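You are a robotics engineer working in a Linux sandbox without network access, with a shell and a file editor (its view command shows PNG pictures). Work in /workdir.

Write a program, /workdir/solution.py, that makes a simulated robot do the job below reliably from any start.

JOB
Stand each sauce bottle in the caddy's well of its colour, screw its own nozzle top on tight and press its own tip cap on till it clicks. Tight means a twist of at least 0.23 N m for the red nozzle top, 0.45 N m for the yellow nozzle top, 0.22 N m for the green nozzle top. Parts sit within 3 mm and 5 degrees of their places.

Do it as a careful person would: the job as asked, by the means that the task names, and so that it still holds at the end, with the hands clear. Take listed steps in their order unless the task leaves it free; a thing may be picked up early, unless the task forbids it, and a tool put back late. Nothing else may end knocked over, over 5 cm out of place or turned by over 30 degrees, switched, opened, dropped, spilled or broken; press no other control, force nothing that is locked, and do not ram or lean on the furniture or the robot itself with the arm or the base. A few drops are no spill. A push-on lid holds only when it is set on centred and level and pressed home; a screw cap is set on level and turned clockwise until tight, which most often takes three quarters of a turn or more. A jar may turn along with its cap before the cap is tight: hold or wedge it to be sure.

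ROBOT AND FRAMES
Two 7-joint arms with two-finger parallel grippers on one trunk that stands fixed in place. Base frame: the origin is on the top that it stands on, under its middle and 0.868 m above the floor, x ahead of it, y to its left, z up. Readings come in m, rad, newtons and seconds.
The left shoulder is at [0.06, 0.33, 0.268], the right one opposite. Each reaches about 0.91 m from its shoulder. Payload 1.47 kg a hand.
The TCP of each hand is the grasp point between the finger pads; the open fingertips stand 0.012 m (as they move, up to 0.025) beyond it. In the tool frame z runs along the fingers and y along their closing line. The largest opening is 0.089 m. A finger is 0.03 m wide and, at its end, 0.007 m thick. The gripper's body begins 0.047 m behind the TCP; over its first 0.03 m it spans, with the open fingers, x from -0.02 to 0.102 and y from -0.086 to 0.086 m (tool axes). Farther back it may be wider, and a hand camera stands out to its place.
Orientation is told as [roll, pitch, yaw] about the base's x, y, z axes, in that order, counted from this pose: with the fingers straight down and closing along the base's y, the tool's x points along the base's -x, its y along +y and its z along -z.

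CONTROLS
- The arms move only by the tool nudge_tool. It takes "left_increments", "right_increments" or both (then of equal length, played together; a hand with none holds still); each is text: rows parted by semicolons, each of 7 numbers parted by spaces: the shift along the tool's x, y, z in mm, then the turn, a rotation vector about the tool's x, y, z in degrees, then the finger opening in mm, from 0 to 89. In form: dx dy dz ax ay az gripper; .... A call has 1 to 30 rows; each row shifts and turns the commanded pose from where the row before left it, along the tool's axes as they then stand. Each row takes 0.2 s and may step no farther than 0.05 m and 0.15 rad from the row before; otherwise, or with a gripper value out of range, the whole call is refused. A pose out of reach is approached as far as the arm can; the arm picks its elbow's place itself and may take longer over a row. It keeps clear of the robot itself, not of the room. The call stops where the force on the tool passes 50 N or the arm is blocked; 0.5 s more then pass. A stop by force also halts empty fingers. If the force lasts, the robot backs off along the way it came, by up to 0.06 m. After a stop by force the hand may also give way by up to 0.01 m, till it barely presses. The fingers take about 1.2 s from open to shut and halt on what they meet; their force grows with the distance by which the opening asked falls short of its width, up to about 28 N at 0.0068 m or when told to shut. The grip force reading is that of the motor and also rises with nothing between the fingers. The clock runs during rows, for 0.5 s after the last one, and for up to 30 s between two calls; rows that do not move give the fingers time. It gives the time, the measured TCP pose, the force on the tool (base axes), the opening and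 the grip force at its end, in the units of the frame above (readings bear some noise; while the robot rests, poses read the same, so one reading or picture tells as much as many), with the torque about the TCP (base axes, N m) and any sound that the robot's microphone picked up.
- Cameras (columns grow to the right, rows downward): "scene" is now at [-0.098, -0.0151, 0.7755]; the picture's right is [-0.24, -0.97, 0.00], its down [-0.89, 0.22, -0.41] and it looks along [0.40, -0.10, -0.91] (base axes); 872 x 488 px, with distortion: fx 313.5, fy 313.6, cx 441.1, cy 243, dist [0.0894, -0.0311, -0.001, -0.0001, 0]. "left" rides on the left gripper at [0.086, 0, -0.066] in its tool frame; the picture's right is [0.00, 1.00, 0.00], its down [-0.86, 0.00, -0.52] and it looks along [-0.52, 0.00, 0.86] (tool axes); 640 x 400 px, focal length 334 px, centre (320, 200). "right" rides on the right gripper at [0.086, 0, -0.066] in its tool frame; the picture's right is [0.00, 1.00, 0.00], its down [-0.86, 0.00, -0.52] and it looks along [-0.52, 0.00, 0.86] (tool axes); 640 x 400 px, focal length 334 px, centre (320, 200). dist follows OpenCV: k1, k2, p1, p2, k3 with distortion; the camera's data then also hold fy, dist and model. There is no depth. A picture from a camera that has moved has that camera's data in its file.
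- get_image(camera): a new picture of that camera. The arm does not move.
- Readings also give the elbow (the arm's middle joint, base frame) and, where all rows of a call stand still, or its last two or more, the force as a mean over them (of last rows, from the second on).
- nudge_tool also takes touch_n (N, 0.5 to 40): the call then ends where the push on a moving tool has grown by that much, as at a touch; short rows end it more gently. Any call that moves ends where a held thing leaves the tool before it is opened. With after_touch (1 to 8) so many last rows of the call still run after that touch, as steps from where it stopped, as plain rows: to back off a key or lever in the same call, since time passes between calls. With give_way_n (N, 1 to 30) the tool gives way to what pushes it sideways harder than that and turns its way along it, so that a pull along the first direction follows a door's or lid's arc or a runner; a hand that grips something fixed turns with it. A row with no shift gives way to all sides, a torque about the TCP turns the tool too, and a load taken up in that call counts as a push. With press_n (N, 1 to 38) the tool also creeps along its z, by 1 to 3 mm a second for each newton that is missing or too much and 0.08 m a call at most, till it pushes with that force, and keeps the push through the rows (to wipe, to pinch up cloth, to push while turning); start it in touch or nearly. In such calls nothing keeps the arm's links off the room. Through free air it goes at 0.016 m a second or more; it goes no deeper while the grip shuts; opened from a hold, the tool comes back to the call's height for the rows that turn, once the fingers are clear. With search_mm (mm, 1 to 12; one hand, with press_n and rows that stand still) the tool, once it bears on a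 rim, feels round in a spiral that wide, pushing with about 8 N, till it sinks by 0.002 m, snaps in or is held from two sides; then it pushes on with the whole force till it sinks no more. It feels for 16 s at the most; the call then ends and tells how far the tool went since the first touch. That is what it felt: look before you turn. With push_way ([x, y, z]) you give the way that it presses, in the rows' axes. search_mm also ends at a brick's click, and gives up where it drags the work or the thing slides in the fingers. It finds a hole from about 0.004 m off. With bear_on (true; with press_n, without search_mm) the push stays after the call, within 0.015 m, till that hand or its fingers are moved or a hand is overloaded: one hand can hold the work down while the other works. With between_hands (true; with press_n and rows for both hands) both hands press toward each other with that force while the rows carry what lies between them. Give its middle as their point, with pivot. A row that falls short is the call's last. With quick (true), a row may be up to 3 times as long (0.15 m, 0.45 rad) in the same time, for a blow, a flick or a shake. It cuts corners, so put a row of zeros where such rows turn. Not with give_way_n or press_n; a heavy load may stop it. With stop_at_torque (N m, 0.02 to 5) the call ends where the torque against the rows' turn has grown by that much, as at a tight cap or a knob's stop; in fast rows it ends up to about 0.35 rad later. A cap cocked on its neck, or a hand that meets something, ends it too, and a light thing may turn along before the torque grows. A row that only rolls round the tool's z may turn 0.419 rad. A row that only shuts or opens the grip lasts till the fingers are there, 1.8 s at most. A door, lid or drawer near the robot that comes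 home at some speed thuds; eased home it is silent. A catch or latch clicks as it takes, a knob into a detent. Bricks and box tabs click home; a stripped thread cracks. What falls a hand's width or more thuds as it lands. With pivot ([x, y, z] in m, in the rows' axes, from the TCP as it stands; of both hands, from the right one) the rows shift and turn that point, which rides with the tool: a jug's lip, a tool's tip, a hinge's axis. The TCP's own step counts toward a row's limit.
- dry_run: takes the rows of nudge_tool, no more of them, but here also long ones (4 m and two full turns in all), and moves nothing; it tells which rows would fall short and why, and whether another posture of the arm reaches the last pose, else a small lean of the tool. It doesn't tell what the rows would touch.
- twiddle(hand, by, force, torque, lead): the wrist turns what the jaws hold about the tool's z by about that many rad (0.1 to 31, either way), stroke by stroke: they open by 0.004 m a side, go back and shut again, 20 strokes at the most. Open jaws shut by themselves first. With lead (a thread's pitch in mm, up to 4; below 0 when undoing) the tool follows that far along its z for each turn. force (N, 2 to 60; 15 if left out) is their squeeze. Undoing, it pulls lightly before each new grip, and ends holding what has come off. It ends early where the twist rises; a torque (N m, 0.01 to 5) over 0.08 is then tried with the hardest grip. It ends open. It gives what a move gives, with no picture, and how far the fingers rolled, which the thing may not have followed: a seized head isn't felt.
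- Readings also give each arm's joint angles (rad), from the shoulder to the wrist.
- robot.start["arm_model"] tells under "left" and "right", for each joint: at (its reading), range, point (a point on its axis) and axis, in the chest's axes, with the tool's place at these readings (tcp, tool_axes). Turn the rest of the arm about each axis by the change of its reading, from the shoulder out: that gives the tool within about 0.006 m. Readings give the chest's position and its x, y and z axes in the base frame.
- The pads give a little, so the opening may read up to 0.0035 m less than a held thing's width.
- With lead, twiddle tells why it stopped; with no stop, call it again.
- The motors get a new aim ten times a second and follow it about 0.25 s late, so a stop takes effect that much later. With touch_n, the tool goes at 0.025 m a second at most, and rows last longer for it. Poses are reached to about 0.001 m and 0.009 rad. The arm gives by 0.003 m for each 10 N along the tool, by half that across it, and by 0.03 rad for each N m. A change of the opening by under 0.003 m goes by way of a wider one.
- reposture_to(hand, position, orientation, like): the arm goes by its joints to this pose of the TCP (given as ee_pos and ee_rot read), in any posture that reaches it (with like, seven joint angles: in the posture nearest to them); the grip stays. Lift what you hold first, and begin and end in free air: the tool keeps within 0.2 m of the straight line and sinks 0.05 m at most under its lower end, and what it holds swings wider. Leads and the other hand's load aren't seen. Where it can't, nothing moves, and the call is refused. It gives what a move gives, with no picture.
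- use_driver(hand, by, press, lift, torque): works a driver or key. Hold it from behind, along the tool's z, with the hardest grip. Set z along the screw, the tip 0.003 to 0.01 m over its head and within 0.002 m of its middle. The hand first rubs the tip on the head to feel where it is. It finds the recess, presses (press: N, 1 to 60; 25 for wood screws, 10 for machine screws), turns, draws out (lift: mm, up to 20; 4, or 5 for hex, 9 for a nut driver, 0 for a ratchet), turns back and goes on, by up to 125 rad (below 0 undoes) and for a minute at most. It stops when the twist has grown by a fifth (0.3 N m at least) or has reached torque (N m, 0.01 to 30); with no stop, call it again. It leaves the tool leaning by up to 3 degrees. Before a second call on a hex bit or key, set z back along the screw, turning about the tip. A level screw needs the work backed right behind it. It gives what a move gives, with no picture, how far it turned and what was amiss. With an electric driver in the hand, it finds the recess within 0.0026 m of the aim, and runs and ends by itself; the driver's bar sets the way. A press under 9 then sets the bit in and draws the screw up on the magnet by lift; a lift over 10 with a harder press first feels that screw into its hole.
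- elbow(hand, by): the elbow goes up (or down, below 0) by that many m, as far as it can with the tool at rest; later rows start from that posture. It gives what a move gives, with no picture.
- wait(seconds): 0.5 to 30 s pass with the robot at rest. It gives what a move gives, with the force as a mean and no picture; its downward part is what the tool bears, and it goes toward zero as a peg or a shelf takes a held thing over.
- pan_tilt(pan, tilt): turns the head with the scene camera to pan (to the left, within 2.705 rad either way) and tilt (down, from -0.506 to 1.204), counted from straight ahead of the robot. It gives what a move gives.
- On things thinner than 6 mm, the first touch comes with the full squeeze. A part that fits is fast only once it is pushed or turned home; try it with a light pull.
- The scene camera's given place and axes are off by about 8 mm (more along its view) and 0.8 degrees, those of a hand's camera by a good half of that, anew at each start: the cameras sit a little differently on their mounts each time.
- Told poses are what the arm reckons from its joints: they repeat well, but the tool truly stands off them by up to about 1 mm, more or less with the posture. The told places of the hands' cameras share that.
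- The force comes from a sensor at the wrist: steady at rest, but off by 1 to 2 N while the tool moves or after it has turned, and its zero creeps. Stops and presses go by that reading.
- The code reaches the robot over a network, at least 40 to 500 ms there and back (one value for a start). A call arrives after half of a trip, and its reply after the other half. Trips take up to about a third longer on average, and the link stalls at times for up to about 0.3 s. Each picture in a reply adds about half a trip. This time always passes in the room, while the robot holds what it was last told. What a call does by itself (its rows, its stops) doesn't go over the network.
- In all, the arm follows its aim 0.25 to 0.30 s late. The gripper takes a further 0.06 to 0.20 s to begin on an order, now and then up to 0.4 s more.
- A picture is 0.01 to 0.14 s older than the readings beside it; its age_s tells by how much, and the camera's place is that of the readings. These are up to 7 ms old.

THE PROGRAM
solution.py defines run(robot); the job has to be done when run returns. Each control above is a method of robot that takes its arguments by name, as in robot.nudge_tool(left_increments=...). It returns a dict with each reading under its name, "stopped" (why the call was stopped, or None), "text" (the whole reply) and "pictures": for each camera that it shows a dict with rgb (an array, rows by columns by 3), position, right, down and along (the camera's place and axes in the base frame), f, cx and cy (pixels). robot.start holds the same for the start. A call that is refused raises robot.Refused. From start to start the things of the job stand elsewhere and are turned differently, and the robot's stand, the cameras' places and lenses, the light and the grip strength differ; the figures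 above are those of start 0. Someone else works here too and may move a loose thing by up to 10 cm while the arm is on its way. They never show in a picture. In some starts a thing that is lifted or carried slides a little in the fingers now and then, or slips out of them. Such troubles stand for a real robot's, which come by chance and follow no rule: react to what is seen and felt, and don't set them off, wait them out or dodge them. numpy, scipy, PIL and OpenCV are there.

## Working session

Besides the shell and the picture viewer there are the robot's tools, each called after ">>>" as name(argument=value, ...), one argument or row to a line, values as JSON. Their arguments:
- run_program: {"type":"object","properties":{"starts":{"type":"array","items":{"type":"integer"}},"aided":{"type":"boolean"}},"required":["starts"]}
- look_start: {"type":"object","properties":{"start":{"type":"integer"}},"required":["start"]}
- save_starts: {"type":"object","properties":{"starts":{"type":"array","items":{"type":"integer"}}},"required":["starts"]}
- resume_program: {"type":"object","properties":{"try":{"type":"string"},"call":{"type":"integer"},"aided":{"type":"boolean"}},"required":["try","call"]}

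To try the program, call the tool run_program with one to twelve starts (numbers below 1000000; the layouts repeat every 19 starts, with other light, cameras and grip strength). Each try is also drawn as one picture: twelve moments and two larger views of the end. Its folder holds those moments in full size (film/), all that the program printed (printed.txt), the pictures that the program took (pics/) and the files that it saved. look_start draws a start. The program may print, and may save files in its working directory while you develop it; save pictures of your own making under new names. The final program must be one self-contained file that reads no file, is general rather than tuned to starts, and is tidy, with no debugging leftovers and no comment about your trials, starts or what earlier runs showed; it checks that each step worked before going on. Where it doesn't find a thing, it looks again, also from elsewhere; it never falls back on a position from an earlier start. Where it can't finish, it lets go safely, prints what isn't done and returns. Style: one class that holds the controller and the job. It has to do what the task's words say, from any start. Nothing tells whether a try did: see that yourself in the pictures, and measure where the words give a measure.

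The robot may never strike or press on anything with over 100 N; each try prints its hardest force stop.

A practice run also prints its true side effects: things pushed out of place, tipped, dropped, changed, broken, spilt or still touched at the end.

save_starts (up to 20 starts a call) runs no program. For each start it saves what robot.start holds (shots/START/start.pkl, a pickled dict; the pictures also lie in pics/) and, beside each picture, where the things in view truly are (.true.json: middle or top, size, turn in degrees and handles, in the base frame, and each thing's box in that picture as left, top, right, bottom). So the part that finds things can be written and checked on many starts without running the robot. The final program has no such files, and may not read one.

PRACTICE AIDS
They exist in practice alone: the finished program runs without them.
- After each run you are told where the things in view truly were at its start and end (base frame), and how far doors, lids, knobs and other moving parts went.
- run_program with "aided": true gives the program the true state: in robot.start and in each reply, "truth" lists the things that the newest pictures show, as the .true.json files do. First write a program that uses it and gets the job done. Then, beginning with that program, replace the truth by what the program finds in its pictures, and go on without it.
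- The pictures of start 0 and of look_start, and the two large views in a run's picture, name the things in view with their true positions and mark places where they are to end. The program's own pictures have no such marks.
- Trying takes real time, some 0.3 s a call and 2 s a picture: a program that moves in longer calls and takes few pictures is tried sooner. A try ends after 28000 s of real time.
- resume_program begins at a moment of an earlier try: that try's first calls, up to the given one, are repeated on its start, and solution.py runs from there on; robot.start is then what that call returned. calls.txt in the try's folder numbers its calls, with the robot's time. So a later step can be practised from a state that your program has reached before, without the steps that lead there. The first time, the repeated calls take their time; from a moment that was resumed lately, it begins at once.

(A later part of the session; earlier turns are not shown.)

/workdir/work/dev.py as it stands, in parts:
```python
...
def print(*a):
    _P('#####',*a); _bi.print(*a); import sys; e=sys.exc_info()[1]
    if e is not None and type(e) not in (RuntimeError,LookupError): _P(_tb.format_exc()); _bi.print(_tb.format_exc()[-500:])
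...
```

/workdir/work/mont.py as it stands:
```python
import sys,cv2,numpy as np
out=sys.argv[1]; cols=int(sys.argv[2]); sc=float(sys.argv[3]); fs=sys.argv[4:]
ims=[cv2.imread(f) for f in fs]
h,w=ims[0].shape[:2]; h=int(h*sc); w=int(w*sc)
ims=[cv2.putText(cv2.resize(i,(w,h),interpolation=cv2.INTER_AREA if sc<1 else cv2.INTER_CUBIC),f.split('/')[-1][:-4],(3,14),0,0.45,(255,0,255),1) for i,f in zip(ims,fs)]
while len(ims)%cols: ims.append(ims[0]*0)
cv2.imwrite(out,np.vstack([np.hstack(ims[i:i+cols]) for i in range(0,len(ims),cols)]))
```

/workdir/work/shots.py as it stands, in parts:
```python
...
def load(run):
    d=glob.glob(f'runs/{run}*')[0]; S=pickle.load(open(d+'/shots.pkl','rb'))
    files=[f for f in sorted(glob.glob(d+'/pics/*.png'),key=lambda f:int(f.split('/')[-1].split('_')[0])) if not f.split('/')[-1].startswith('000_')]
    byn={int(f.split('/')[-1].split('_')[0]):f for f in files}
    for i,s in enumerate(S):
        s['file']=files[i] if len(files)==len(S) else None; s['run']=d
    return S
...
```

>>> run_program(
  starts=[124,125,126,127,128,129,130,131,132,133,134,135],
)

```text
start 124: the program ran to its end; ended at 931 s after 464 calls; force stops 0; side effects: none; picture: runs/033_start124/film.png
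truly, at the start (base frame, m): red sauce bottle middle [0.178, -0.214, 0.073], turned -51.0 degrees; yellow sauce bottle middle [0.134, -0.032, 0.073], turned -131.0 degrees; green sauce bottle middle [0.232, -0.025, 0.073], turned 20.0 degrees; red nozzle top middle [0.316, -0.03, 0.025], turned 36.0 degrees; red tip cap middle [0.295, -0.54, 0.011], turned -97.0 degrees; yellow nozzle top middle [0.147, -0.623, 0.025], turned 160.0 degrees; yellow tip cap middle [0.163, 0.065, 0.011], turned -145.0 degrees; green nozzle top middle [0.391, -0.527, 0.025], turned -61.0 degrees; green tip cap middle [0.211, -0.336, 0.011], turned -75.0 degrees; fork middle [0.498, -0.134, 0.022], turned 20.0 degrees; fork middle [0.59, -0.021, 0.025], turned 68.0 degrees; fork middle [0.641, -0.002, 0.022], turned 144.0 degrees; large wooden board middle [0.605, -0.163, 0.006], turned -90.0 degrees; fork middle [0.658, -0.125, 0.022], turned -34.0 degrees; slotted spoon middle [0.53, -0.247, 0.022], turned -105.0 degrees; bottle caddy middle [0.285, -0.23, 0.026], turned -90.0 degrees
truly, at the end (base frame, m): red sauce bottle middle [0.284, -0.141, 0.08], turned -53.0 degrees; yellow sauce bottle middle [0.286, -0.229, 0.08], turned -166.0 degrees; green sauce bottle middle [0.286, -0.317, 0.08], turned 6.0 degrees; red nozzle top middle [0.284, -0.141, 0.162], turned 43.0 degrees; red tip cap middle [0.284, -0.141, 0.182], turned -22.0 degrees; yellow nozzle top middle [0.286, -0.229, 0.162], turned 174.0 degrees; yellow tip cap middle [0.286, -0.229, 0.182], turned 170.0 degrees; green nozzle top middle [0.286, -0.317, 0.162], turned -38.0 degrees; green tip cap middle [0.286, -0.317, 0.182], turned -50.0 degrees
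The green nozzle top took a twist of 0.37 N m.
The yellow nozzle top took a twist of 0.74 N m.
The red nozzle top took a twist of 0.39 N m.
All done.

start 125: the program ran to its end; ended at 1018 s after 541 calls; force stops 0; side effects: none; picture: runs/033_start125/film.png
truly, at the start (base frame, m): red sauce bottle middle [0.171, -0.207, 0.073], turned 134.0 degrees; yellow sauce bottle middle [0.148, -0.117, 0.073], turned 71.0 degrees; green sauce bottle middle [0.331, 0.064, 0.073], turned 104.0 degrees; red nozzle top middle [0.233, 0.037, 0.025], turned 164.0 degrees; yellow nozzle top middle [0.259, -0.685, 0.025], turned -136.0 degrees; yellow tip cap middle [0.233, 0.185, 0.011], turned 52.0 degrees; green nozzle top middle [0.309, -0.504, 0.025], turned -151.0 degrees; green tip cap middle [0.371, -0.522, 0.011], turned 71.0 degrees; fork middle [0.498, -0.134, 0.022], turned 20.0 degrees; bottle caddy middle [0.285, -0.23, 0.026], turned -90.0 degrees; fork middle [0.59, -0.021, 0.025], turned 68.0 degrees; fork middle [0.641, -0.002, 0.022], turned 144.0 degrees; slotted spoon middle [0.53, -0.247, 0.022], turned -105.0 degrees; large wooden board middle [0.605, -0.163, 0.006], turned -90.0 degrees; fork middle [0.658, -0.125, 0.022], turned -34.0 degrees; spoon middle [0.678, -0.172, 0.018], turned -15.0 degrees
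truly, at the end (base frame, m): red sauce bottle middle [0.286, -0.142, 0.08], turned 137.0 degrees; yellow sauce bottle middle [0.285, -0.229, 0.08], turned 43.0 degrees; green sauce bottle middle [0.285, -0.319, 0.08], turned 130.0 degrees; red nozzle top middle [0.286, -0.142, 0.162], turned 175.0 degrees; red tip cap middle [0.286, -0.142, 0.182], turned 40.0 degrees; yellow nozzle top middle [0.285, -0.229, 0.162], turned -140.0 degrees; yellow tip cap middle [0.285, -0.229, 0.182], turned 21.0 degrees; green nozzle top middle [0.285, -0.319, 0.162], turned -89.0 degrees; green tip cap middle [0.285, -0.319, 0.182], turned 55.0 degrees
The green nozzle top took a twist of 0.36 N m.
The yellow nozzle top took a twist of 0.73 N m.
Trouble: the red nozzle top did not go onto the neck.
The red nozzle top took a twist of 0.38 N m.
All done.

start 126: the program ran to its end; ended at 1850 s after 1098 calls; force stops 0; side effects: green sauce tip on the floor; picture: runs/033_start126/film.png
truly, at the start (base frame, m): red sauce bottle middle [0.327, -0.437, 0.073], turned -108.0 degrees; yellow sauce bottle middle [0.328, -0.015, 0.073], turned 87.0 degrees; green sauce bottle middle [0.149, -0.265, 0.073], turned -78.0 degrees; red nozzle top middle [0.146, 0.069, 0.025], turned 61.0 degrees; yellow nozzle top middle [0.168, -0.339, 0.025], turned -94.0 degrees; yellow tip cap middle [0.296, 0.087, 0.011], turned 17.0 degrees; green nozzle top middle [0.208, -0.457, 0.025], turned -28.0 degrees; green tip cap middle [0.102, -0.513, 0.011], turned -106.0 degrees; fork middle [0.498, -0.134, 0.022], turned 20.0 degrees; fork middle [0.59, -0.021, 0.025], turned 68.0 degrees; fork middle [0.641, -0.002, 0.022], turned 144.0 degrees; large wooden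 board middle [0.605, -0.163, 0.006], turned -90.0 degrees; fork middle [0.658, -0.125, 0.022], turned -34.0 degrees; slotted spoon middle [0.53, -0.247, 0.022], turned -105.0 degrees; bottle caddy middle [0.285, -0.23, 0.026], turned -90.0 degrees; spoon middle [0.678, -0.172, 0.018], turned -15.0 degrees
truly, at the end (base frame, m): red sauce bottle middle [0.287, -0.14, 0.08], turned -24.0 degrees; yellow sauce bottle middle [0.285, -0.231, 0.08], turned 63.0 degrees; green sauce bottle middle [0.285, -0.318, 0.08], turned -71.0 degrees; red nozzle top middle [0.287, -0.14, 0.162], turned 105.0 degrees; red tip cap middle [0.287, -0.14, 0.182], turned -115.0 degrees; yellow nozzle top middle [0.285, -0.231, 0.162], turned -128.0 degrees; yellow tip cap middle [0.285, -0.231, 0.182], turned -9.0 degrees; green nozzle top middle [0.285, -0.318, 0.162], turned 1.0 degrees
Trouble: the green tip cap slipped out.
Trouble: the green tip cap was not found.
The green nozzle top took a twist of 0.36 N m.
Trouble: the green tip cap was not found.
The yellow nozzle top took a twist of 0.70 N m.
Trouble: there is no room for the hand.
The red nozzle top took a twist of 0.38 N m.
Trouble: the green tip cap was not found.
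Not done: green tip cap.

start 127: the program ran to its end; ended at 1105 s after 503 calls; force stops 0; side effects: none; picture: runs/033_start127/film.png
truly, at the start (base frame, m): red sauce bottle middle [0.171, -0.337, 0.073], turned -126.0 degrees; yellow sauce bottle middle [0.336, 0.128, 0.073], turned -93.0 degrees; green sauce bottle middle [0.132, -0.141, 0.073], turned -56.0 degrees; red nozzle top middle [0.174, 0.088, 0.025], turned 115.0 degrees; red tip cap middle [0.316, -0.569, 0.011], turned -102.0 degrees; yellow tip cap middle [0.168, 0.001, 0.011], turned -25.0 degrees; green nozzle top middle [0.113, -0.432, 0.025], turned 17.0 degrees; green tip cap middle [0.225, -0.445, 0.011], turned -126.0 degrees; fork middle [0.498, -0.084, 0.022], turned 20.0 degrees; bottle caddy middle [0.285, -0.18, 0.026], turned -90.0 degrees; slotted spoon middle [0.53, -0.197, 0.022], turned -105.0 degrees; fork middle [0.59, 0.029, 0.025], turned 68.0 degrees; large wooden board middle [0.605, -0.113, 0.006], turned -90.0 degrees; fork middle [0.641, 0.048, 0.022], turned 144.0 degrees; fork middle [0.658, -0.075, 0.022], turned -34.0 degrees; spoon middle [0.678, -0.122, 0.018], turned -15.0 degrees
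truly, at the end (base frame, m): red sauce bottle middle [0.284, -0.091, 0.08], turned -28.0 degrees; yellow sauce bottle middle [0.287, -0.179, 0.08], turned -115.0 degrees; green sauce bottle middle [0.286, -0.266, 0.08], turned -107.0 degrees; red nozzle top middle [0.284, -0.091, 0.162], turned 160.0 degrees; red tip cap middle [0.284, -0.091, 0.182], turned 7.0 degrees; yellow nozzle top middle [0.287, -0.179, 0.162], turned -88.0 degrees; yellow tip cap middle [0.287, -0.179, 0.182], turned -52.0 degrees; green nozzle top middle [0.286, -0.266, 0.162], turned 167.0 degrees; green tip cap middle [0.286, -0.266, 0.182], turned 173.0 degrees
The green nozzle top took a twist of 0.37 N m.
The yellow nozzle top took a twist of 0.70 N m.
The red nozzle top took a twist of 0.39 N m.
All done.

start 128: the program ran to its end; ended at 958 s after 496 calls; force stops 0; side effects: none; picture: runs/033_start128/film.png
truly, at the start (base frame, m): red sauce bottle middle [0.217, -0.414, 0.073], turned 115.0 degrees; yellow sauce bottle middle [0.128, 0.091, 0.073], turned 68.0 degrees; green sauce bottle middle [0.084, -0.068, 0.073], turned -69.0 degrees; red nozzle top middle [0.251, 0.007, 0.025], turned -109.0 degrees; red tip cap middle [0.157, -0.255, 0.011], turned -106.0 degrees; yellow nozzle top middle [0.239, -0.539, 0.025], turned -144.0 degrees; yellow tip cap middle [0.153, -0.025, 0.011], turned -18.0 degrees; green nozzle top middle [0.122, -0.476, 0.025], turned 12.0 degrees; green tip cap middle [0.116, -0.627, 0.011], turned -107.0 degrees; fork middle [0.498, -0.134, 0.022], turned 20.0 degrees; bottle caddy middle [0.285, -0.23, 0.026], turned -90.0 degrees; fork middle [0.59, -0.021, 0.025], turned 68.0 degrees; slotted spoon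 middle [0.53, -0.247, 0.022], turned -105.0 degrees; large wooden board middle [0.604, -0.163, 0.006], turned -90.0 degrees; fork middle [0.641, -0.002, 0.022], turned 144.0 degrees; fork middle [0.658, -0.125, 0.022], turned -34.0 degrees
truly, at the end (base frame, m): red sauce bottle middle [0.286, -0.14, 0.08], turned -141.0 degrees; yellow sauce bottle middle [0.284, -0.23, 0.08], turned 46.0 degrees; green sauce bottle middle [0.285, -0.316, 0.08], turned 178.0 degrees; red nozzle top middle [0.286, -0.14, 0.162], turned -57.0 degrees; red tip cap middle [0.286, -0.14, 0.182], turned -76.0 degrees; yellow nozzle top middle [0.284, -0.23, 0.162], turned 23.0 degrees; yellow tip cap middle [0.284, -0.23, 0.182], turned -3.0 degrees; green nozzle top middle [0.285, -0.316, 0.162], turned 57.0 degrees; green tip cap middle [0.285, -0.316, 0.182], turned -78.0 degrees
The green nozzle top took a twist of 0.38 N m.
The yellow nozzle top took a twist of 0.71 N m.
The red nozzle top took a twist of 0.39 N m.
All done.

start 129: the program ran to its end; ended at 1217 s after 566 calls; force stops 0; side effects: none; picture: runs/033_start129/film.png
truly, at the start (base frame, m): red sauce bottle middle [0.054, -0.198, 0.073], turned -103.0 degrees; yellow sauce bottle middle [0.248, 0.09, 0.073], turned 12.0 degrees; green sauce bottle middle [0.163, 0.098, 0.073], turned -176.0 degrees; red nozzle top middle [0.109, -0.123, 0.025], turned -176.0 degrees; red tip cap middle [0.116, -0.237, 0.011], turned 52.0 degrees; yellow nozzle top middle [0.216, -0.549, 0.025], turned -147.0 degrees; yellow tip cap middle [0.168, -0.073, 0.011], turned -168.0 degrees; green nozzle top middle [0.273, -0.644, 0.025], turned 162.0 degrees; green tip cap middle [0.218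, -0.631, 0.011], turned 77.0 degrees; fork middle [0.448, -0.084, 0.022], turned 20.0 degrees; fork middle [0.54, 0.029, 0.025], turned 68.0 degrees; slotted spoon middle [0.48, -0.197, 0.022], turned -105.0 degrees; large wooden board middle [0.555, -0.113, 0.006], turned -90.0 degrees; bottle caddy middle [0.235, -0.18, 0.026], turned -90.0 degrees; fork middle [0.591, 0.048, 0.022], turned 144.0 degrees; fork middle [0.608, -0.075, 0.022], turned -34.0 degrees
truly, at the end (base frame, m): red sauce bottle middle [0.236, -0.091, 0.08], turned -75.0 degrees; yellow sauce bottle middle [0.236, -0.178, 0.08], turned 33.0 degrees; green sauce bottle middle [0.237, -0.267, 0.08], turned 102.0 degrees; red nozzle top middle [0.236, -0.091, 0.162], turned -80.0 degrees; red tip cap middle [0.236, -0.091, 0.182], turned 67.0 degrees; yellow nozzle top middle [0.236, -0.178, 0.162], turned -115.0 degrees; yellow tip cap middle [0.236, -0.178, 0.182], turned 102.0 degrees; green nozzle top middle [0.237, -0.267, 0.162], turned -152.0 degrees; green tip cap middle [0.237, -0.267, 0.182], turned -177.0 degrees
The green nozzle top took a twist of 0.38 N m.
The yellow nozzle top took a twist of 0.74 N m.
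The red nozzle top took a twist of 0.38 N m.
All done.

start 130: the program ran to its end; ended at 941 s after 497 calls; force stops 0; side effects: none; picture: runs/033_start130/film.png
truly, at the start (base frame, m): red sauce bottle middle [0.249, -0.441, 0.073], turned 89.0 degrees; yellow sauce bottle middle [0.299, 0.0, 0.073], turned -164.0 degrees; green sauce bottle middle [0.167, -0.309, 0.073], turned 120.0 degrees; red nozzle top middle [0.088, 0.075, 0.025], turned -85.0 degrees; red tip cap middle [0.348, -0.417, 0.011], turned 148.0 degrees; yellow nozzle top middle [0.145, -0.526, 0.025], turned -103.0 degrees; yellow tip cap middle [0.294, 0.118, 0.011], turned 21.0 degrees; green nozzle top middle [0.089, -0.435, 0.025], turned -46.0 degrees; green tip cap middle [0.346, -0.609, 0.011], turned -123.0 degrees; fork middle [0.498, -0.134, 0.022], turned 20.0 degrees; bottle caddy middle [0.285, -0.23, 0.026], turned -90.0 degrees; fork middle [0.59, -0.021, 0.025], turned 68.0 degrees; slotted spoon middle [0.53, -0.247, 0.022], turned -105.0 degrees; fork middle [0.641, -0.002, 0.022], turned 144.0 degrees; large wooden board middle [0.605, -0.163, 0.006], turned -90.0 degrees; fork middle [0.658, -0.125, 0.022], turned -34.0 degrees
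truly, at the end (base frame, m): red sauce bottle middle [0.284, -0.142, 0.08], turned 172.0 degrees; yellow sauce bottle middle [0.286, -0.23, 0.08], turned -143.0 degrees; green sauce bottle middle [0.286, -0.317, 0.08], turned 133.0 degrees; red nozzle top middle [0.284, -0.142, 0.162], turned -174.0 degrees; red tip cap middle [0.284, -0.142, 0.182], turned -156.0 degrees; yellow nozzle top middle [0.286, -0.23, 0.162], turned 132.0 degrees; yellow tip cap middle [0.286, -0.23, 0.182], turned 6.0 degrees; green nozzle top middle [0.286, -0.317, 0.162], turned 64.0 degrees; green tip cap middle [0.286, -0.317, 0.182], turned -94.0 degrees
The green nozzle top took a twist of 0.37 N m.
The yellow nozzle top took a twist of 0.72 N m.
The red nozzle top took a twist of 0.38 N m.
All done.

start 131: the program ran to its end; ended at 1039 s after 523 calls; force stops 0; side effects: none; picture: runs/033_start131/film.png
truly, at the start (base frame, m): red sauce bottle middle [0.142, -0.2, 0.073], turned 55.0 degrees; yellow sauce bottle middle [0.334, 0.099, 0.073], turned -175.0 degrees; green sauce bottle middle [0.176, 0.006, 0.073], turned -49.0 degrees; red nozzle top middle [0.206, 0.197, 0.025], turned 120.0 degrees; red tip cap middle [0.369, -0.502, 0.011], turned 59.0 degrees; yellow nozzle top middle [0.254, -0.515, 0.025], turned -61.0 degrees; yellow tip cap middle [0.352, 0.179, 0.011], turned -160.0 degrees; green nozzle top middle [0.215, -0.432, 0.025], turned 37.0 degrees; green tip cap middle [0.175, -0.511, 0.011], turned 9.0 degrees; fork middle [0.498, -0.134, 0.022], turned 20.0 degrees; fork middle [0.59, -0.021, 0.025], turned 68.0 degrees; bottle caddy middle [0.285, -0.23, 0.026], turned -90.0 degrees; fork middle [0.641, -0.002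, 0.022], turned 144.0 degrees; slotted spoon middle [0.53, -0.247, 0.022], turned -105.0 degrees; large wooden board middle [0.605, -0.163, 0.006], turned -90.0 degrees; fork middle [0.658, -0.125, 0.022], turned -34.0 degrees
truly, at the end (base frame, m): red sauce bottle middle [0.284, -0.141, 0.08], turned 69.0 degrees; yellow sauce bottle middle [0.287, -0.229, 0.08], turned 174.0 degrees; green sauce bottle middle [0.286, -0.317, 0.08], turned -28.0 degrees; red nozzle top middle [0.284, -0.141, 0.162], turned 91.0 degrees; red tip cap middle [0.284, -0.141, 0.182], turned 120.0 degrees; yellow nozzle top middle [0.287, -0.229, 0.162], turned 73.0 degrees; yellow tip cap middle [0.287, -0.229, 0.182], turned -160.0 degrees; green nozzle top middle [0.286, -0.317, 0.162], turned 51.0 degrees; green tip cap middle [0.286, -0.317, 0.182], turned 174.0 degrees
The green nozzle top took a twist of 0.36 N m.
The yellow nozzle top took a twist of 0.76 N m.
The red nozzle top took a twist of 0.41 N m.
All done.

start 132: the program ran to its end; ended at 950 s after 486 calls; force stops 0; side effects: none; picture: runs/033_start132/film.png
truly, at the start (base frame, m): red sauce bottle middle [0.261, -0.545, 0.073], turned -25.0 degrees; yellow sauce bottle middle [0.321, -0.088, 0.073], turned -80.0 degrees; green sauce bottle middle [0.233, -0.116, 0.073], turned -116.0 degrees; red nozzle top middle [0.261, 0.086, 0.025], turned 9.0 degrees; red tip cap middle [0.323, -0.654, 0.011], turned -157.0 degrees; yellow nozzle top middle [0.171, -0.406, 0.025], turned 143.0 degrees; yellow tip cap middle [0.336, 0.021, 0.011], turned 62.0 degrees; green nozzle top middle [0.258, -0.668, 0.025], turned -97.0 degrees; green tip cap middle [0.358, -0.703,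 0.011], turned 14.0 degrees; fork middle [0.59, -0.121, 0.025], turned 68.0 degrees; fork middle [0.498, -0.234, 0.022], turned 20.0 degrees; fork middle [0.641, -0.102, 0.022], turned 144.0 degrees
truly, at the end (base frame, m): red sauce bottle middle [0.284, -0.243, 0.08], turned 85.0 degrees; yellow sauce bottle middle [0.287, -0.33, 0.08], turned -165.0 degrees; green sauce bottle middle [0.284, -0.42, 0.08], turned -171.0 degrees; red nozzle top middle [0.284, -0.243, 0.162], turned 66.0 degrees; red tip cap middle [0.284, -0.243, 0.182], turned -142.0 degrees; yellow nozzle top middle [0.287, -0.33, 0.162], turned 109.0 degrees; yellow tip cap middle [0.287, -0.33, 0.182], turned 1.0 degrees; green nozzle top middle [0.284, -0.42, 0.162], turned -142.0 degrees; green tip cap middle [0.284, -0.42, 0.182], turned 10.0 degrees
The green nozzle top took a twist of 0.36 N m.
The yellow nozzle top took a twist of 0.68 N m.
The red nozzle top took a twist of 0.40 N m.
All done.

start 133: the program ran to its end; ended at 979 s after 539 calls; force stops 0; side effects: none; picture: runs/033_start133/film.png
truly, at the start (base frame, m): red sauce bottle middle [0.213, -0.375, 0.073], turned -3.0 degrees; yellow sauce bottle middle [0.273, 0.143, 0.073], turned -67.0 degrees; green sauce bottle middle [0.169, 0.017, 0.073], turned 105.0 degrees; red nozzle top middle [0.144, 0.151, 0.025], turned 10.0 degrees; red tip cap middle [0.245, -0.539, 0.011], turned -161.0 degrees; yellow nozzle top middle [0.107, -0.455, 0.025], turned 124.0 degrees; yellow tip cap middle [0.209, 0.278, 0.011], turned 6.0 degrees; green nozzle top middle [0.3, -0.592, 0.025], turned 170.0 degrees; green tip cap middle [0.291, -0.485, 0.011], turned -85.0 degrees; fork middle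 [0.448, -0.084, 0.022], turned 20.0 degrees; fork middle [0.54, 0.029, 0.025], turned 68.0 degrees; fork middle [0.591, 0.048, 0.022], turned 144.0 degrees; large wooden board middle [0.555, -0.113, 0.006], turned -90.0 degrees; fork middle [0.608, -0.075, 0.022], turned -34.0 degrees; slotted spoon middle [0.48, -0.197, 0.022], turned -105.0 degrees; spoon middle [0.628, -0.122, 0.018], turned -15.0 degrees
truly, at the end (base frame, m): red sauce bottle middle [0.235, -0.09, 0.08], turned 98.0 degrees; yellow sauce bottle middle [0.236, -0.178, 0.08], turned -84.0 degrees; green sauce bottle middle [0.237, -0.269, 0.08], turned 70.0 degrees; red nozzle top middle [0.235, -0.09, 0.162], turned 23.0 degrees; red tip cap middle [0.235, -0.09, 0.182], turned -114.0 degrees; yellow nozzle top middle [0.236, -0.178, 0.162], turned -92.0 degrees; yellow tip cap middle [0.236, -0.178, 0.182], turned 18.0 degrees; green nozzle top middle [0.237, -0.269, 0.162], turned -83.0 degrees; green tip cap middle [0.237, -0.269, 0.182], turned -24.0 degrees
The green nozzle top took a twist of 0.36 N m.
The yellow nozzle top took a twist of 0.69 N m.
The red nozzle top took a twist of 0.39 N m.
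All done.

start 134: the program ran to its end; ended at 911 s after 487 calls; force stops 0; side effects: none; picture: runs/033_start134/film.png
truly, at the start (base frame, m): red sauce bottle middle [0.287, -0.527, 0.073], turned -177.0 degrees; yellow sauce bottle middle [0.149, -0.213, 0.073], turned -26.0 degrees; green sauce bottle middle [0.132, -0.1, 0.073], turned -77.0 degrees; red nozzle top middle [0.343, 0.089, 0.025], turned -171.0 degrees; red tip cap middle [0.222, -0.603, 0.011], turned -177.0 degrees; yellow nozzle top middle [0.076, -0.495, 0.025], turned -19.0 degrees; yellow tip cap middle [0.34, -0.135, 0.011], turned 16.0 degrees; green nozzle top middle [0.166, -0.39, 0.025], turned -112.0 degrees; green tip cap middle [0.282, -0.635, 0.011], turned -56.0 degrees; fork middle [0.59, -0.121, 0.025], turned 68.0 degrees; fork middle [0.498, -0.234, 0.022], turned 20.0 degrees; fork middle [0.641, -0.102, 0.022], turned 144.0 degrees
truly, at the end (base frame, m): red sauce bottle middle [0.285, -0.241, 0.08], turned -170.0 degrees; yellow sauce bottle middle [0.287, -0.329, 0.08], turned -23.0 degrees; green sauce bottle middle [0.285, -0.417, 0.08], turned -125.0 degrees; red nozzle top middle [0.285, -0.241, 0.162], turned -8.0 degrees; red tip cap middle [0.285, -0.241, 0.182], turned -118.0 degrees; yellow nozzle top middle [0.287, -0.329, 0.162], turned 10.0 degrees; yellow tip cap middle [0.287, -0.329, 0.182], turned -13.0 degrees; green nozzle top middle [0.285, -0.417, 0.162], turned -93.0 degrees; green tip cap middle [0.285, -0.417, 0.182], turned -56.0 degrees
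The green nozzle top took a twist of 0.37 N m.
The yellow nozzle top took a twist of 0.68 N m.
The red nozzle top took a twist of 0.41 N m.
All done.

start 135: the program ran to its end; ended at 1245 s after 720 calls; force stops 0; side effects: none; picture: runs/033_start135/film.png
truly, at the start (base frame, m): red sauce bottle middle [0.229, -0.536, 0.073], turned 1.0 degrees; yellow sauce bottle middle [0.304, -0.12, 0.073], turned 103.0 degrees; green sauce bottle middle [0.224, 0.094, 0.073], turned -13.0 degrees; red nozzle top middle [0.226, -0.084, 0.025], turned -29.0 degrees; red tip cap middle [0.274, -0.627, 0.011], turned 2.0 degrees; yellow nozzle top middle [0.178, -0.405, 0.025], turned 32.0 degrees; yellow tip cap middle [0.18, -0.267, 0.011], turned 34.0 degrees; green nozzle top middle [0.232, -0.736, 0.025], turned -9.0 degrees; green tip cap middle [0.049, -0.573, 0.011], turned 171.0 degrees; fork middle [0.59, -0.121, 0.025], turned 68.0 degrees; fork middle [0.498, -0.234, 0.022], turned 20.0 degrees; fork middle [0.641, -0.102, 0.022], turned 144.0 degrees; bottle caddy middle [0.285, -0.33, 0.026], turned -90.0 degrees; large wooden board middle [0.604, -0.263, 0.006], turned -90.0 degrees; fork middle [0.658, -0.225, 0.022], turned -34.0 degrees; slotted spoon middle [0.53, -0.347, 0.022], turned -105.0 degrees
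truly, at the end (base frame, m): red sauce bottle middle [0.284, -0.243, 0.08], turned 113.0 degrees; yellow sauce bottle middle [0.287, -0.328, 0.08], turned 75.0 degrees; green sauce bottle middle [0.283, -0.417, 0.08], turned -19.0 degrees; red nozzle top middle [0.284, -0.243, 0.162], turned 24.0 degrees; red tip cap middle [0.284, -0.243, 0.182], turned 17.0 degrees; yellow nozzle top middle [0.287, -0.328, 0.162], turned 65.0 degrees; yellow tip cap middle [0.287, -0.328, 0.182], turned -61.0 degrees; green nozzle top middle [0.283, -0.417, 0.162], turned -83.0 degrees; green tip cap middle [0.283, -0.417, 0.182], turned -129.0 degrees
Trouble: the arm fell short of its aim.
Trouble: the arm fell short of its aim.
Trouble: the arm fell short of its aim.
The green nozzle top took a twist of 0.38 N m.
The yellow nozzle top took a twist of 0.68 N m.
The red nozzle top took a twist of 0.38 N m.
All done.
```

```bash
cd /workdir; cmp src/job.py solution.py && echo same; ls runs/033_start126 | head; sed -n 1,110p runs/033_start126/calls.txt | cut -c1-260
```

```text
same
calls.txt
film
film.png
pics
printed.txt
solution.py
1 3.1 s wait
2 3.2 s get_image
3 7.0 s reposture_to
4 9.2 s reposture_to
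5 11.0 s reposture_to
6 12.8 s reposture_to
7 12.9 s dry_run
8 14.1 s wait
9 14.2 s get_image
10 17.3 s reposture_to
11 17.4 s dry_run
12 18.5 s wait
13 18.6 s get_image
14 21.3 s reposture_to
15 21.4 s dry_run
16 22.5 s wait
17 22.6 s get_image
18 25.7 s reposture_to
19 25.8 s dry_run
20 26.9 s wait
21 27.0 s get_image
22 29.9 s reposture_to
23 30.1 s dry_run
24 31.2 s wait
25 31.3 s get_image
26 38.2 s reposture_to
27 38.4 s dry_run
28 39.5 s wait
29 39.6 s get_image
30 44.7 s reposture_to
31 44.8 s dry_run
32 46.3 s nudge_tool
33 47.4 s wait
34 47.5 s get_image
35 49.9 s nudge_tool
36 51.0 s wait
37 51.1 s get_image
38 53.6 s nudge_tool
39 56.3 s reposture_to
40 56.4 s dry_run
41 57.5 s wait
42 57.6 s get_image
43 63.5 s reposture_to
44 63.7 s dry_run
45 64.8 s wait
46 64.9 s get_image
47 67.6 s nudge_tool
48 68.8 s wait
49 68.9 s get_image
50 72.5 s nudge_tool
51 74.8 s nudge_tool
52 77.0 s nudge_tool
53 78.4 s reposture_to
54 78.5 s dry_run
55 79.6 s wait
56 79.7 s get_image
57 83.1 s nudge_tool
58 85.8 s nudge_tool
59 87.1 s nudge_tool
60 89.4 s nudge_tool
61 93.3 s reposture_to
62 93.4 s dry_run
63 95.5 s nudge_tool
64 96.6 s wait
65 96.7 s get_image
66 99.6 s nudge_tool
67 100.7 s wait
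68 100.8 s get_image
69 103.5 s nudge_tool
70 105.0 s nudge_tool
71 107.3 s nudge_tool
72 108.7 s reposture_to
73 108.8 s dry_run
74 110.0 s wait
75 110.1 s get_image
76 112.8 s nudge_tool
77 114.5 s wait
78 116.3 s nudge_tool
79 118.7 s reposture_to
80 118.8 s dry_run
81 119.9 s wait
82 120.0 s get_image
83 123.0 s reposture_to
84 123.1 s dry_run
85 124.2 s wait
86 124.3 s get_image
87 127.4 s reposture_to
88 127.5 s dry_run
89 128.7 s wait
90 128.8 s get_image
91 130.4 s wait
92 130.6 s get_image
93 133.0 s reposture_to
94 134.7 s reposture_to
95 134.8 s dry_run
96 135.9 s wait
97 136.0 s get_image
98 139.1 s reposture_to
99 141.8 s reposture_to
100 141.9 s dry_run
101 143.1 s wait
102 143.2 s get_image
103 146.1 s reposture_to
104 148.9 s reposture_to
105 151.4 s reposture_to
106 151.6 s dry_run
107 152.7 s wait
108 152.8 s get_image
109 156.0 s reposture_to
110 157.8 s reposture_to
```

View /workdir/runs/033_start126/film.png

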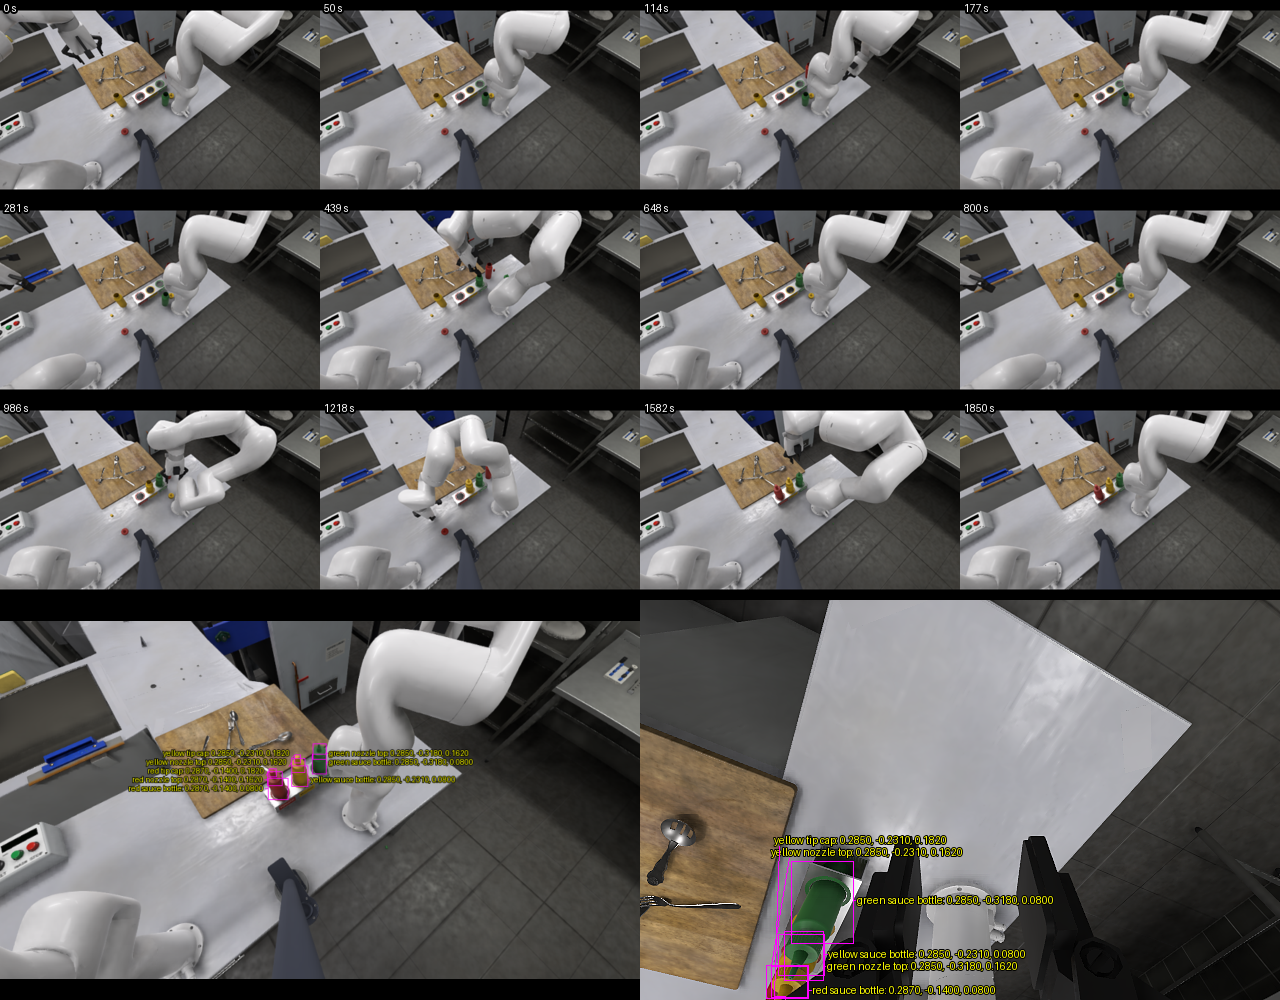

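```bash
cd /workdir; ls runs/033_start126/pics | head -60 | tr '\n' ' '; echo; python - <<'E'
import json,glob
for f in sorted(glob.glob('runs/033_start126/pics/*.json'))[:24]:
    d=json.load(open(f))
    print(f.split('/')[-1],{k:(v if not isinstance(v,list) else [round(x,3) for x in v]) for k,v in d.items() if k in('position','along','t','age_s')})
E
```

```text
000_left.json 000_left.png 000_right.json 000_right.png 000_scene.json 000_scene.png 002_scene.json 002_scene.png 010_right.json 010_right.png 015_right.json 015_right.png 020_right.json 020_right.png 024_right.json 024_right.png 029_right.json 029_right.png 034_right.json 034_right.png 040_right.json 040_right.png 044_right.json 044_right.png 050_right.json 050_right.png 055_right.json 055_right.png 059_right.json 059_right.png 067_right.json 067_right.png 079_right.json 079_right.png 083_right.json 083_right.png 091_right.json 091_right.png 099_right.json 099_right.png 1004_right.json 1004_right.png 1009_left.json 1009_left.png 1015_right.json 1015_right.png 1022_left.json 1022_left.png 1028_right.json 1028_right.png 1033_left.json 1033_left.png 1038_right.json 1038_right.png 1044_left.json 1044_left.png 104_right.json 104_right.png 1050_right.json 1050_right.png 
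000_left.json {'position': [0.375, -0.029, 0.404], 'along': [0.518, -0.001, -0.855], 'age_s': 0.024}
000_right.json {'position': [-0.018, -0.731, 0.282], 'along': [0.517, 0.001, -0.856], 'age_s': 0.038}
000_scene.json {'position': [-0.107, -0.04, 0.777], 'along': [0.343, -0.26, -0.903], 'age_s': 0.031}
002_scene.json {'position': [-0.107, -0.04, 0.777], 'along': [0.343, -0.26, -0.903], 'age_s': 0.048}
010_right.json {'position': [0.473, -0.356, 0.364], 'along': [-0.495, 0.151, -0.856], 'age_s': 0.031}
015_right.json {'position': [0.289, -0.363, 0.366], 'along': [-0.031, 0.518, -0.855], 'age_s': 0.037}
020_right.json {'position': [0.404, -0.291, 0.296], 'along': [-0.454, 0.254, -0.854], 'age_s': 0.021}
024_right.json {'position': [0.363, -0.134, 0.296], 'along': [-0.325, -0.405, -0.855], 'age_s': 0.047}
029_right.json {'position': [0.202, -0.147, 0.366], 'along': [0.34, -0.389, -0.856], 'age_s': 0.03}
034_right.json {'position': [0.478, -0.449, 0.316], 'along': [-0.455, -0.245, -0.856], 'age_s': 0.036}
040_right.json {'position': [0.211, -0.573, 0.213], 'along': [-0.002, 0.91, -0.416], 'age_s': 0.046}
044_right.json {'position': [0.21, -0.572, 0.091], 'along': [-0.003, 0.91, -0.415], 'age_s': 0.016}
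050_right.json {'position': [0.365, -0.406, 0.316], 'along': [-0.423, -0.303, -0.854], 'age_s': 0.045}
055_right.json {'position': [0.245, -0.602, 0.229], 'along': [0.001, 0.839, -0.545], 'age_s': 0.042}
059_right.json {'position': [0.245, -0.602, 0.107], 'along': [-0.002, 0.837, -0.547], 'age_s': 0.028}
067_right.json {'position': [0.225, -0.66, 0.237], 'along': [-0.002, 0.837, -0.547], 'age_s': 0.021}
079_right.json {'position': [0.103, -0.63, 0.217], 'along': [0.001, 0.91, -0.414], 'age_s': 0.03}
083_right.json {'position': [0.103, -0.63, 0.065], 'along': [0.001, 0.91, -0.414], 'age_s': 0.03}
091_right.json {'position': [0.105, -0.71, 0.223], 'along': [-0.0, 0.91, -0.415], 'age_s': 0.036}
099_right.json {'position': [-0.041, -0.602, 0.317], 'along': [0.516, 0.005, -0.856], 'age_s': 0.015}
1004_right.json {'position': [0.384, -0.665, 0.364], 'along': [-0.36, 0.371, -0.856], 'age_s': 0.048}
1009_left.json {'position': [0.385, 0.664, 0.364], 'along': [-0.359, -0.37, -0.857], 'age_s': 0.043}
1015_right.json {'position': [0.205, 0.186, 0.364], 'along': [-0.137, -0.498, -0.856], 'age_s': 0.017}
1022_left.json {'position': [0.215, -0.181, 0.364], 'along': [-0.21, 0.471, -0.857], 'age_s': 0.042}
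```

```bash
cd /workdir; python work/mont.py /tmp/m126.png 2 1 runs/033_start126/pics/083_right.png runs/033_start126/pics/091_right.png runs/033_start126/pics/099_right.png runs/033_start126/pics/104_right.png; cat work/slips.py | head -60; cat work/fullmock.py
```

```text
import re,glob,sys,numpy as np
tot={}
for d in sorted(glob.glob('runs/02[3-9]_start*')+glob.glob('runs/03*_start*')):
    try: L=open(d+'/out.txt').read().split('\n')
    except: continue
    cur=None; ev=[]; n=0
    for i,l in enumerate(L):
        m=re.match(r'== pick (\w+) (\w+ \w+ \w+)',l)
        if m: cur=dict(name=m.group(2),last=None,t0=None,drop=False,lean=None); continue
        if cur is None: continue
        if l.startswith('!!!!! DROP'): cur=None; continue
        m=re.match(r'\s+(\d+) \[([\d.]+)\|\d+\] \w (.*?) -> \[(.*?)\] \[(.*?)\]',l); h=re.search(r'INHAND \[(.*?)\] tilt (\d+)',l)
        if m and h:
            v=np.array(h.group(1).split(','),float); t=float(m.group(2))
            if cur['t0'] is None: cur['t0']=t; cur['lean']=float(m.group(5).split(',')[1]); n+=1; k=(cur['name'].split()[-1],abs(cur['lean'])>0.4); tot[k]=tot.get(k,0)+1; cur['v0']=v
            if cur['last'] is not None and np.abs(v-cur['last']).max()>=3 and 'press_n' not in l and not ('touch_n=3' in l and 'force on the tool changed' in l) and np.abs(v).max()<70: ev.append(f"   slide {cur['name']} lean {cur['lean']:.2f} call {m.group(1)} +{t-cur['t0']:.0f}s {cur['last']}->{v} {m.group(3)[:50]}")
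            cur['last']=v
        if 'slipped out' in l: ev.append(f"   SLIP {cur['name']} lean {cur['lean']} {cur.get('v0')} {L[i-1][:70]}"); cur=None
    if ev: print(d,n); print('\n'.join(ev))
print(tot)
"""Kinematic mock of a whole run on random layouts (planning only). usage: fullmock.py first last [v]"""
import os; os.environ['OMP_NUM_THREADS']=os.environ['OPENBLAS_NUM_THREADS']='1'
import sys,pickle,time,traceback,numpy as np
sys.path.insert(0,os.environ.get('SRC','src'))
import job as J
from job import *
LAY=pickle.load(open('work/lay.pkl','rb')); V=len(sys.argv)>3
KEYS=[(k,c) for c in COLOURS for k in OUTLINES]; RAD=dict(bottle=.026,top=.0215,cap=.008)
def rel(s,k,c):
    T=LAY[s]; t=T.get(f'{c} {NAMES[k]}'); return None if not t else np.array(t['centre'][:2])-T['large wooden board']['centre'][:2]+[0.319,0.067]
SAMP={key:[p for p in (rel(s,*key) for s in range(19)) if p is not None] for key in KEYS}
def layout(seed):
    g=np.random.default_rng(seed); cd=np.array([g.choice([.235,.285,.335],p=[.25,.7,.05]),g.choice([-.13,-.18,-.23,-.28,-.33,-.38],p=[.04,.25,.3,.15,.22,.04])]); out={}
    for i in g.permutation(9):
        key=KEYS[i]; r=RAD[key[0]]
        while True:
            d=SAMP[key][g.integers(len(SAMP[key]))]+g.normal(size=2)*.05; p=cd+d
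            if not(-.24<d[0]<.11 and abs(d[1])<.48 and p[0]>.04 and p[1]>-.77): continue
            if np.hypot(*np.maximum(np.abs(d)-[.04,.135],0))<r+.035: continue
            if np.hypot(*np.maximum(np.abs(d-[.319,.067])-[.2245,.287],0))<r+.02: continue
            if min(np.hypot(*(p-b)) for b in([.06,-.33],[.06,.33],[0,0]))<max(.105,r+.09): continue
            if all(np.hypot(*(p-q[:2]))>r+RAD[k[0]]+.035 for k,q in out.items()): break
        out[key]=np.r_[p,0]
    return cd,out
class Refused(Exception): pass
class Sim:
    Refused=Refused
    def __init__(s,seed):
        s.start=pickle.load(open(f'shots/{seed%19}/start.pkl','rb')); s.cd,feet=layout(seed); s.true={k:pose(f,np.eye(3)) for k,f in feet.items()}
        s.q={h:np.array(s.start[h+'_joint angles']) for h in HANDS}; s.w={h:.089 for h in HANDS}; s.held={h:None for h in HANDS}; s.t=0; s.turn={c:0 for c in COLOURS}; s.tw=0
        s.wells={c:s.cd+[0,d] for c,d in zip(COLOURS,(.088,0,-.088))}
    def T(s,h): return s.j.tool_at(h,s.q[h])[0]
    def reply(s,stopped=None,text=''):
        o=dict(t=s.t,stopped=stopped,text=text)
        for h in HANDS:
            T=s.T(h); o.update({h+'_ee_pos':T[:3,3],h+'_ee_rot':Rotation.from_matrix(T[:3,:3]@DOWNWARD).as_euler('xyz'),h+'_joint angles':s.q[h],h+'_width':s.w[h],h+'_force':[0,0,0],h+'_ft_torque':[0,0,s.tw]})
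            if s.held[h] and s.held[h][1] is not None: s.true[s.held[h][0]]=T@s.held[h][1]
        return o
    def wait(s,seconds): s.t+=seconds; return s.reply()
    def dry_run(s,**k): return dict(text='')
    def reposture_to(s,hand,like,**k): s.q[hand]=np.array(like); s.t+=2.5; return s.reply()
    def nudge_tool(s,touch_n=None,press_n=None,stop_at_torque=None,**k):
        (name,rows),=k.items(); h=name.split('_')[0]; T=s.T(h); s.t+=.8; s.tw=0
        for r in np.array([r.split() for r in rows.split(';')],float):
            T=T@pose(r[:3]/1000,spin(np.radians(r[3:6]))); s.q[h]=s.j.solve(h,T[None],s.q[h][None],4)[0][0]; s.t+=.2
            if r[6]>0: s.w[h]=r[6]/1000; s.held[h]=None
            elif not s.held[h]:
                pad=moved(T,np.array([[0,0,.01]]))[0]; d={k:length(pad-P[:3,3]-P[:3,2]*PINCH[k[0]]) for k,P in s.true.items()}; k=min(d,key=d.get); s.w[h]=0
                if d[k]<.03:
                    P=s.true[k]; fixed=length(P[:2,3]-s.wells[k[1]])<.01; s.held[h]=(k,None if fixed else np.linalg.inv(T)@P); s.w[h]=2*RAD[k[0]]
            if s.held[h]:
                k,G=s.held[h]
                if G is None and k[0]=='top':
                    s.turn[k[1]]+=np.radians(r[5]); s.tw=.05+1.9*max(0,s.turn[k[1]]-11); s.true[k][2,3]=.145-.008*min(1,s.turn[k[1]]/11)
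                    if stop_at_torque and s.tw>.2: return s.reply('torque')
                elif G is not None:
                    f=(T@G)[:3,3]; over=length(f[:2]-s.wells[k[1]])<.01
                    if touch_n and f[2]<=(PERCH[k[0]] if over else 0)+.001 and (T[:3,:3]@r[:3])[2]<0: return s.reply('touch')
                    if over and k[0]=='cap' and f[2]<SEAT['cap']+.001: return s.reply(text='heard: snap')
        return s.reply()
class Job(SauceBottleJob):
    def snap(s,c): return None
    def digest(s,c,p): return None
    def gauge(s,h,v): return 0
    def measure(s,c,v):
        for p in s.stack(c): p.foot=s.robot.true[p.kind,c][:3,3].copy()
    def calibrate(s,v):
        s.mounts[s.main]=np.eye(4); g=np.indices(MAP_SIZE).transpose(1,2,0)*MAP_CELL+MAP_CORNER
        s.board=(np.abs(g-s.robot.cd-[.319,.067])<[.2245,.287]).all(-1); s.board_distance=distance_transform_edt(~s.board)*MAP_CELL
    def notice(s,v):
        s.wells=dict(s.robot.wells); out=[p for p in s.parts.values() if p.stage=='loose']
        for p in out:
            P=s.robot.true[p.kind,p.colour]; p.foot,p.axis,p.error,p.sure=P[:3,3]*(1,1,0),UP,.002,True
        return out
LOG=[]
def P(*a):
    m=' '.join(map(str,a)); e=sys.exc_info()[1]
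    if e is not None and type(e) not in(RuntimeError,LookupError): m+=traceback.format_exc()
    if 'took a twist' not in m: LOG.append(m)
    if V: print('####',m)
J.print=P
CNT={}
def wrap(n):
    g=getattr(Job,n)
    def w(j,*a,**k):
        CNT[n]=CNT.get(n,0)+1
        if V: print('==',n,*[j.name(x)+str(None if x.foot is None else np.round(x.foot,3)) if hasattr(x,'kind') else x for x in a if isinstance(x,str) or hasattr(x,'kind')],round(j.robot.t),flush=True)
        return g(j,*a,**k)
    setattr(Job,n,w)
for n in 'make_room relay take set_down stand_bottle set_top hold_bottle press_cap'.split(): wrap(n)
def one(seed):
    LOG.clear(); CNT.clear(); t0=time.process_time(); r=Sim(seed); j=r.j=Job(r)
    if V: print(r.cd,{k:np.round(P[:2,3],3).tolist() for k,P in r.true.items()})
    j.run(); print(seed,r.cd,f'sim {r.t:.0f} cpu {time.process_time()-t0:.0f} down {CNT.get("set_down",0)} room {CNT.get("make_room",0)}',' | '.join(LOG),flush=True); return j
if __name__=='__main__':
    for seed in range(int(sys.argv[1]),int(sys.argv[2])): one(seed)
```

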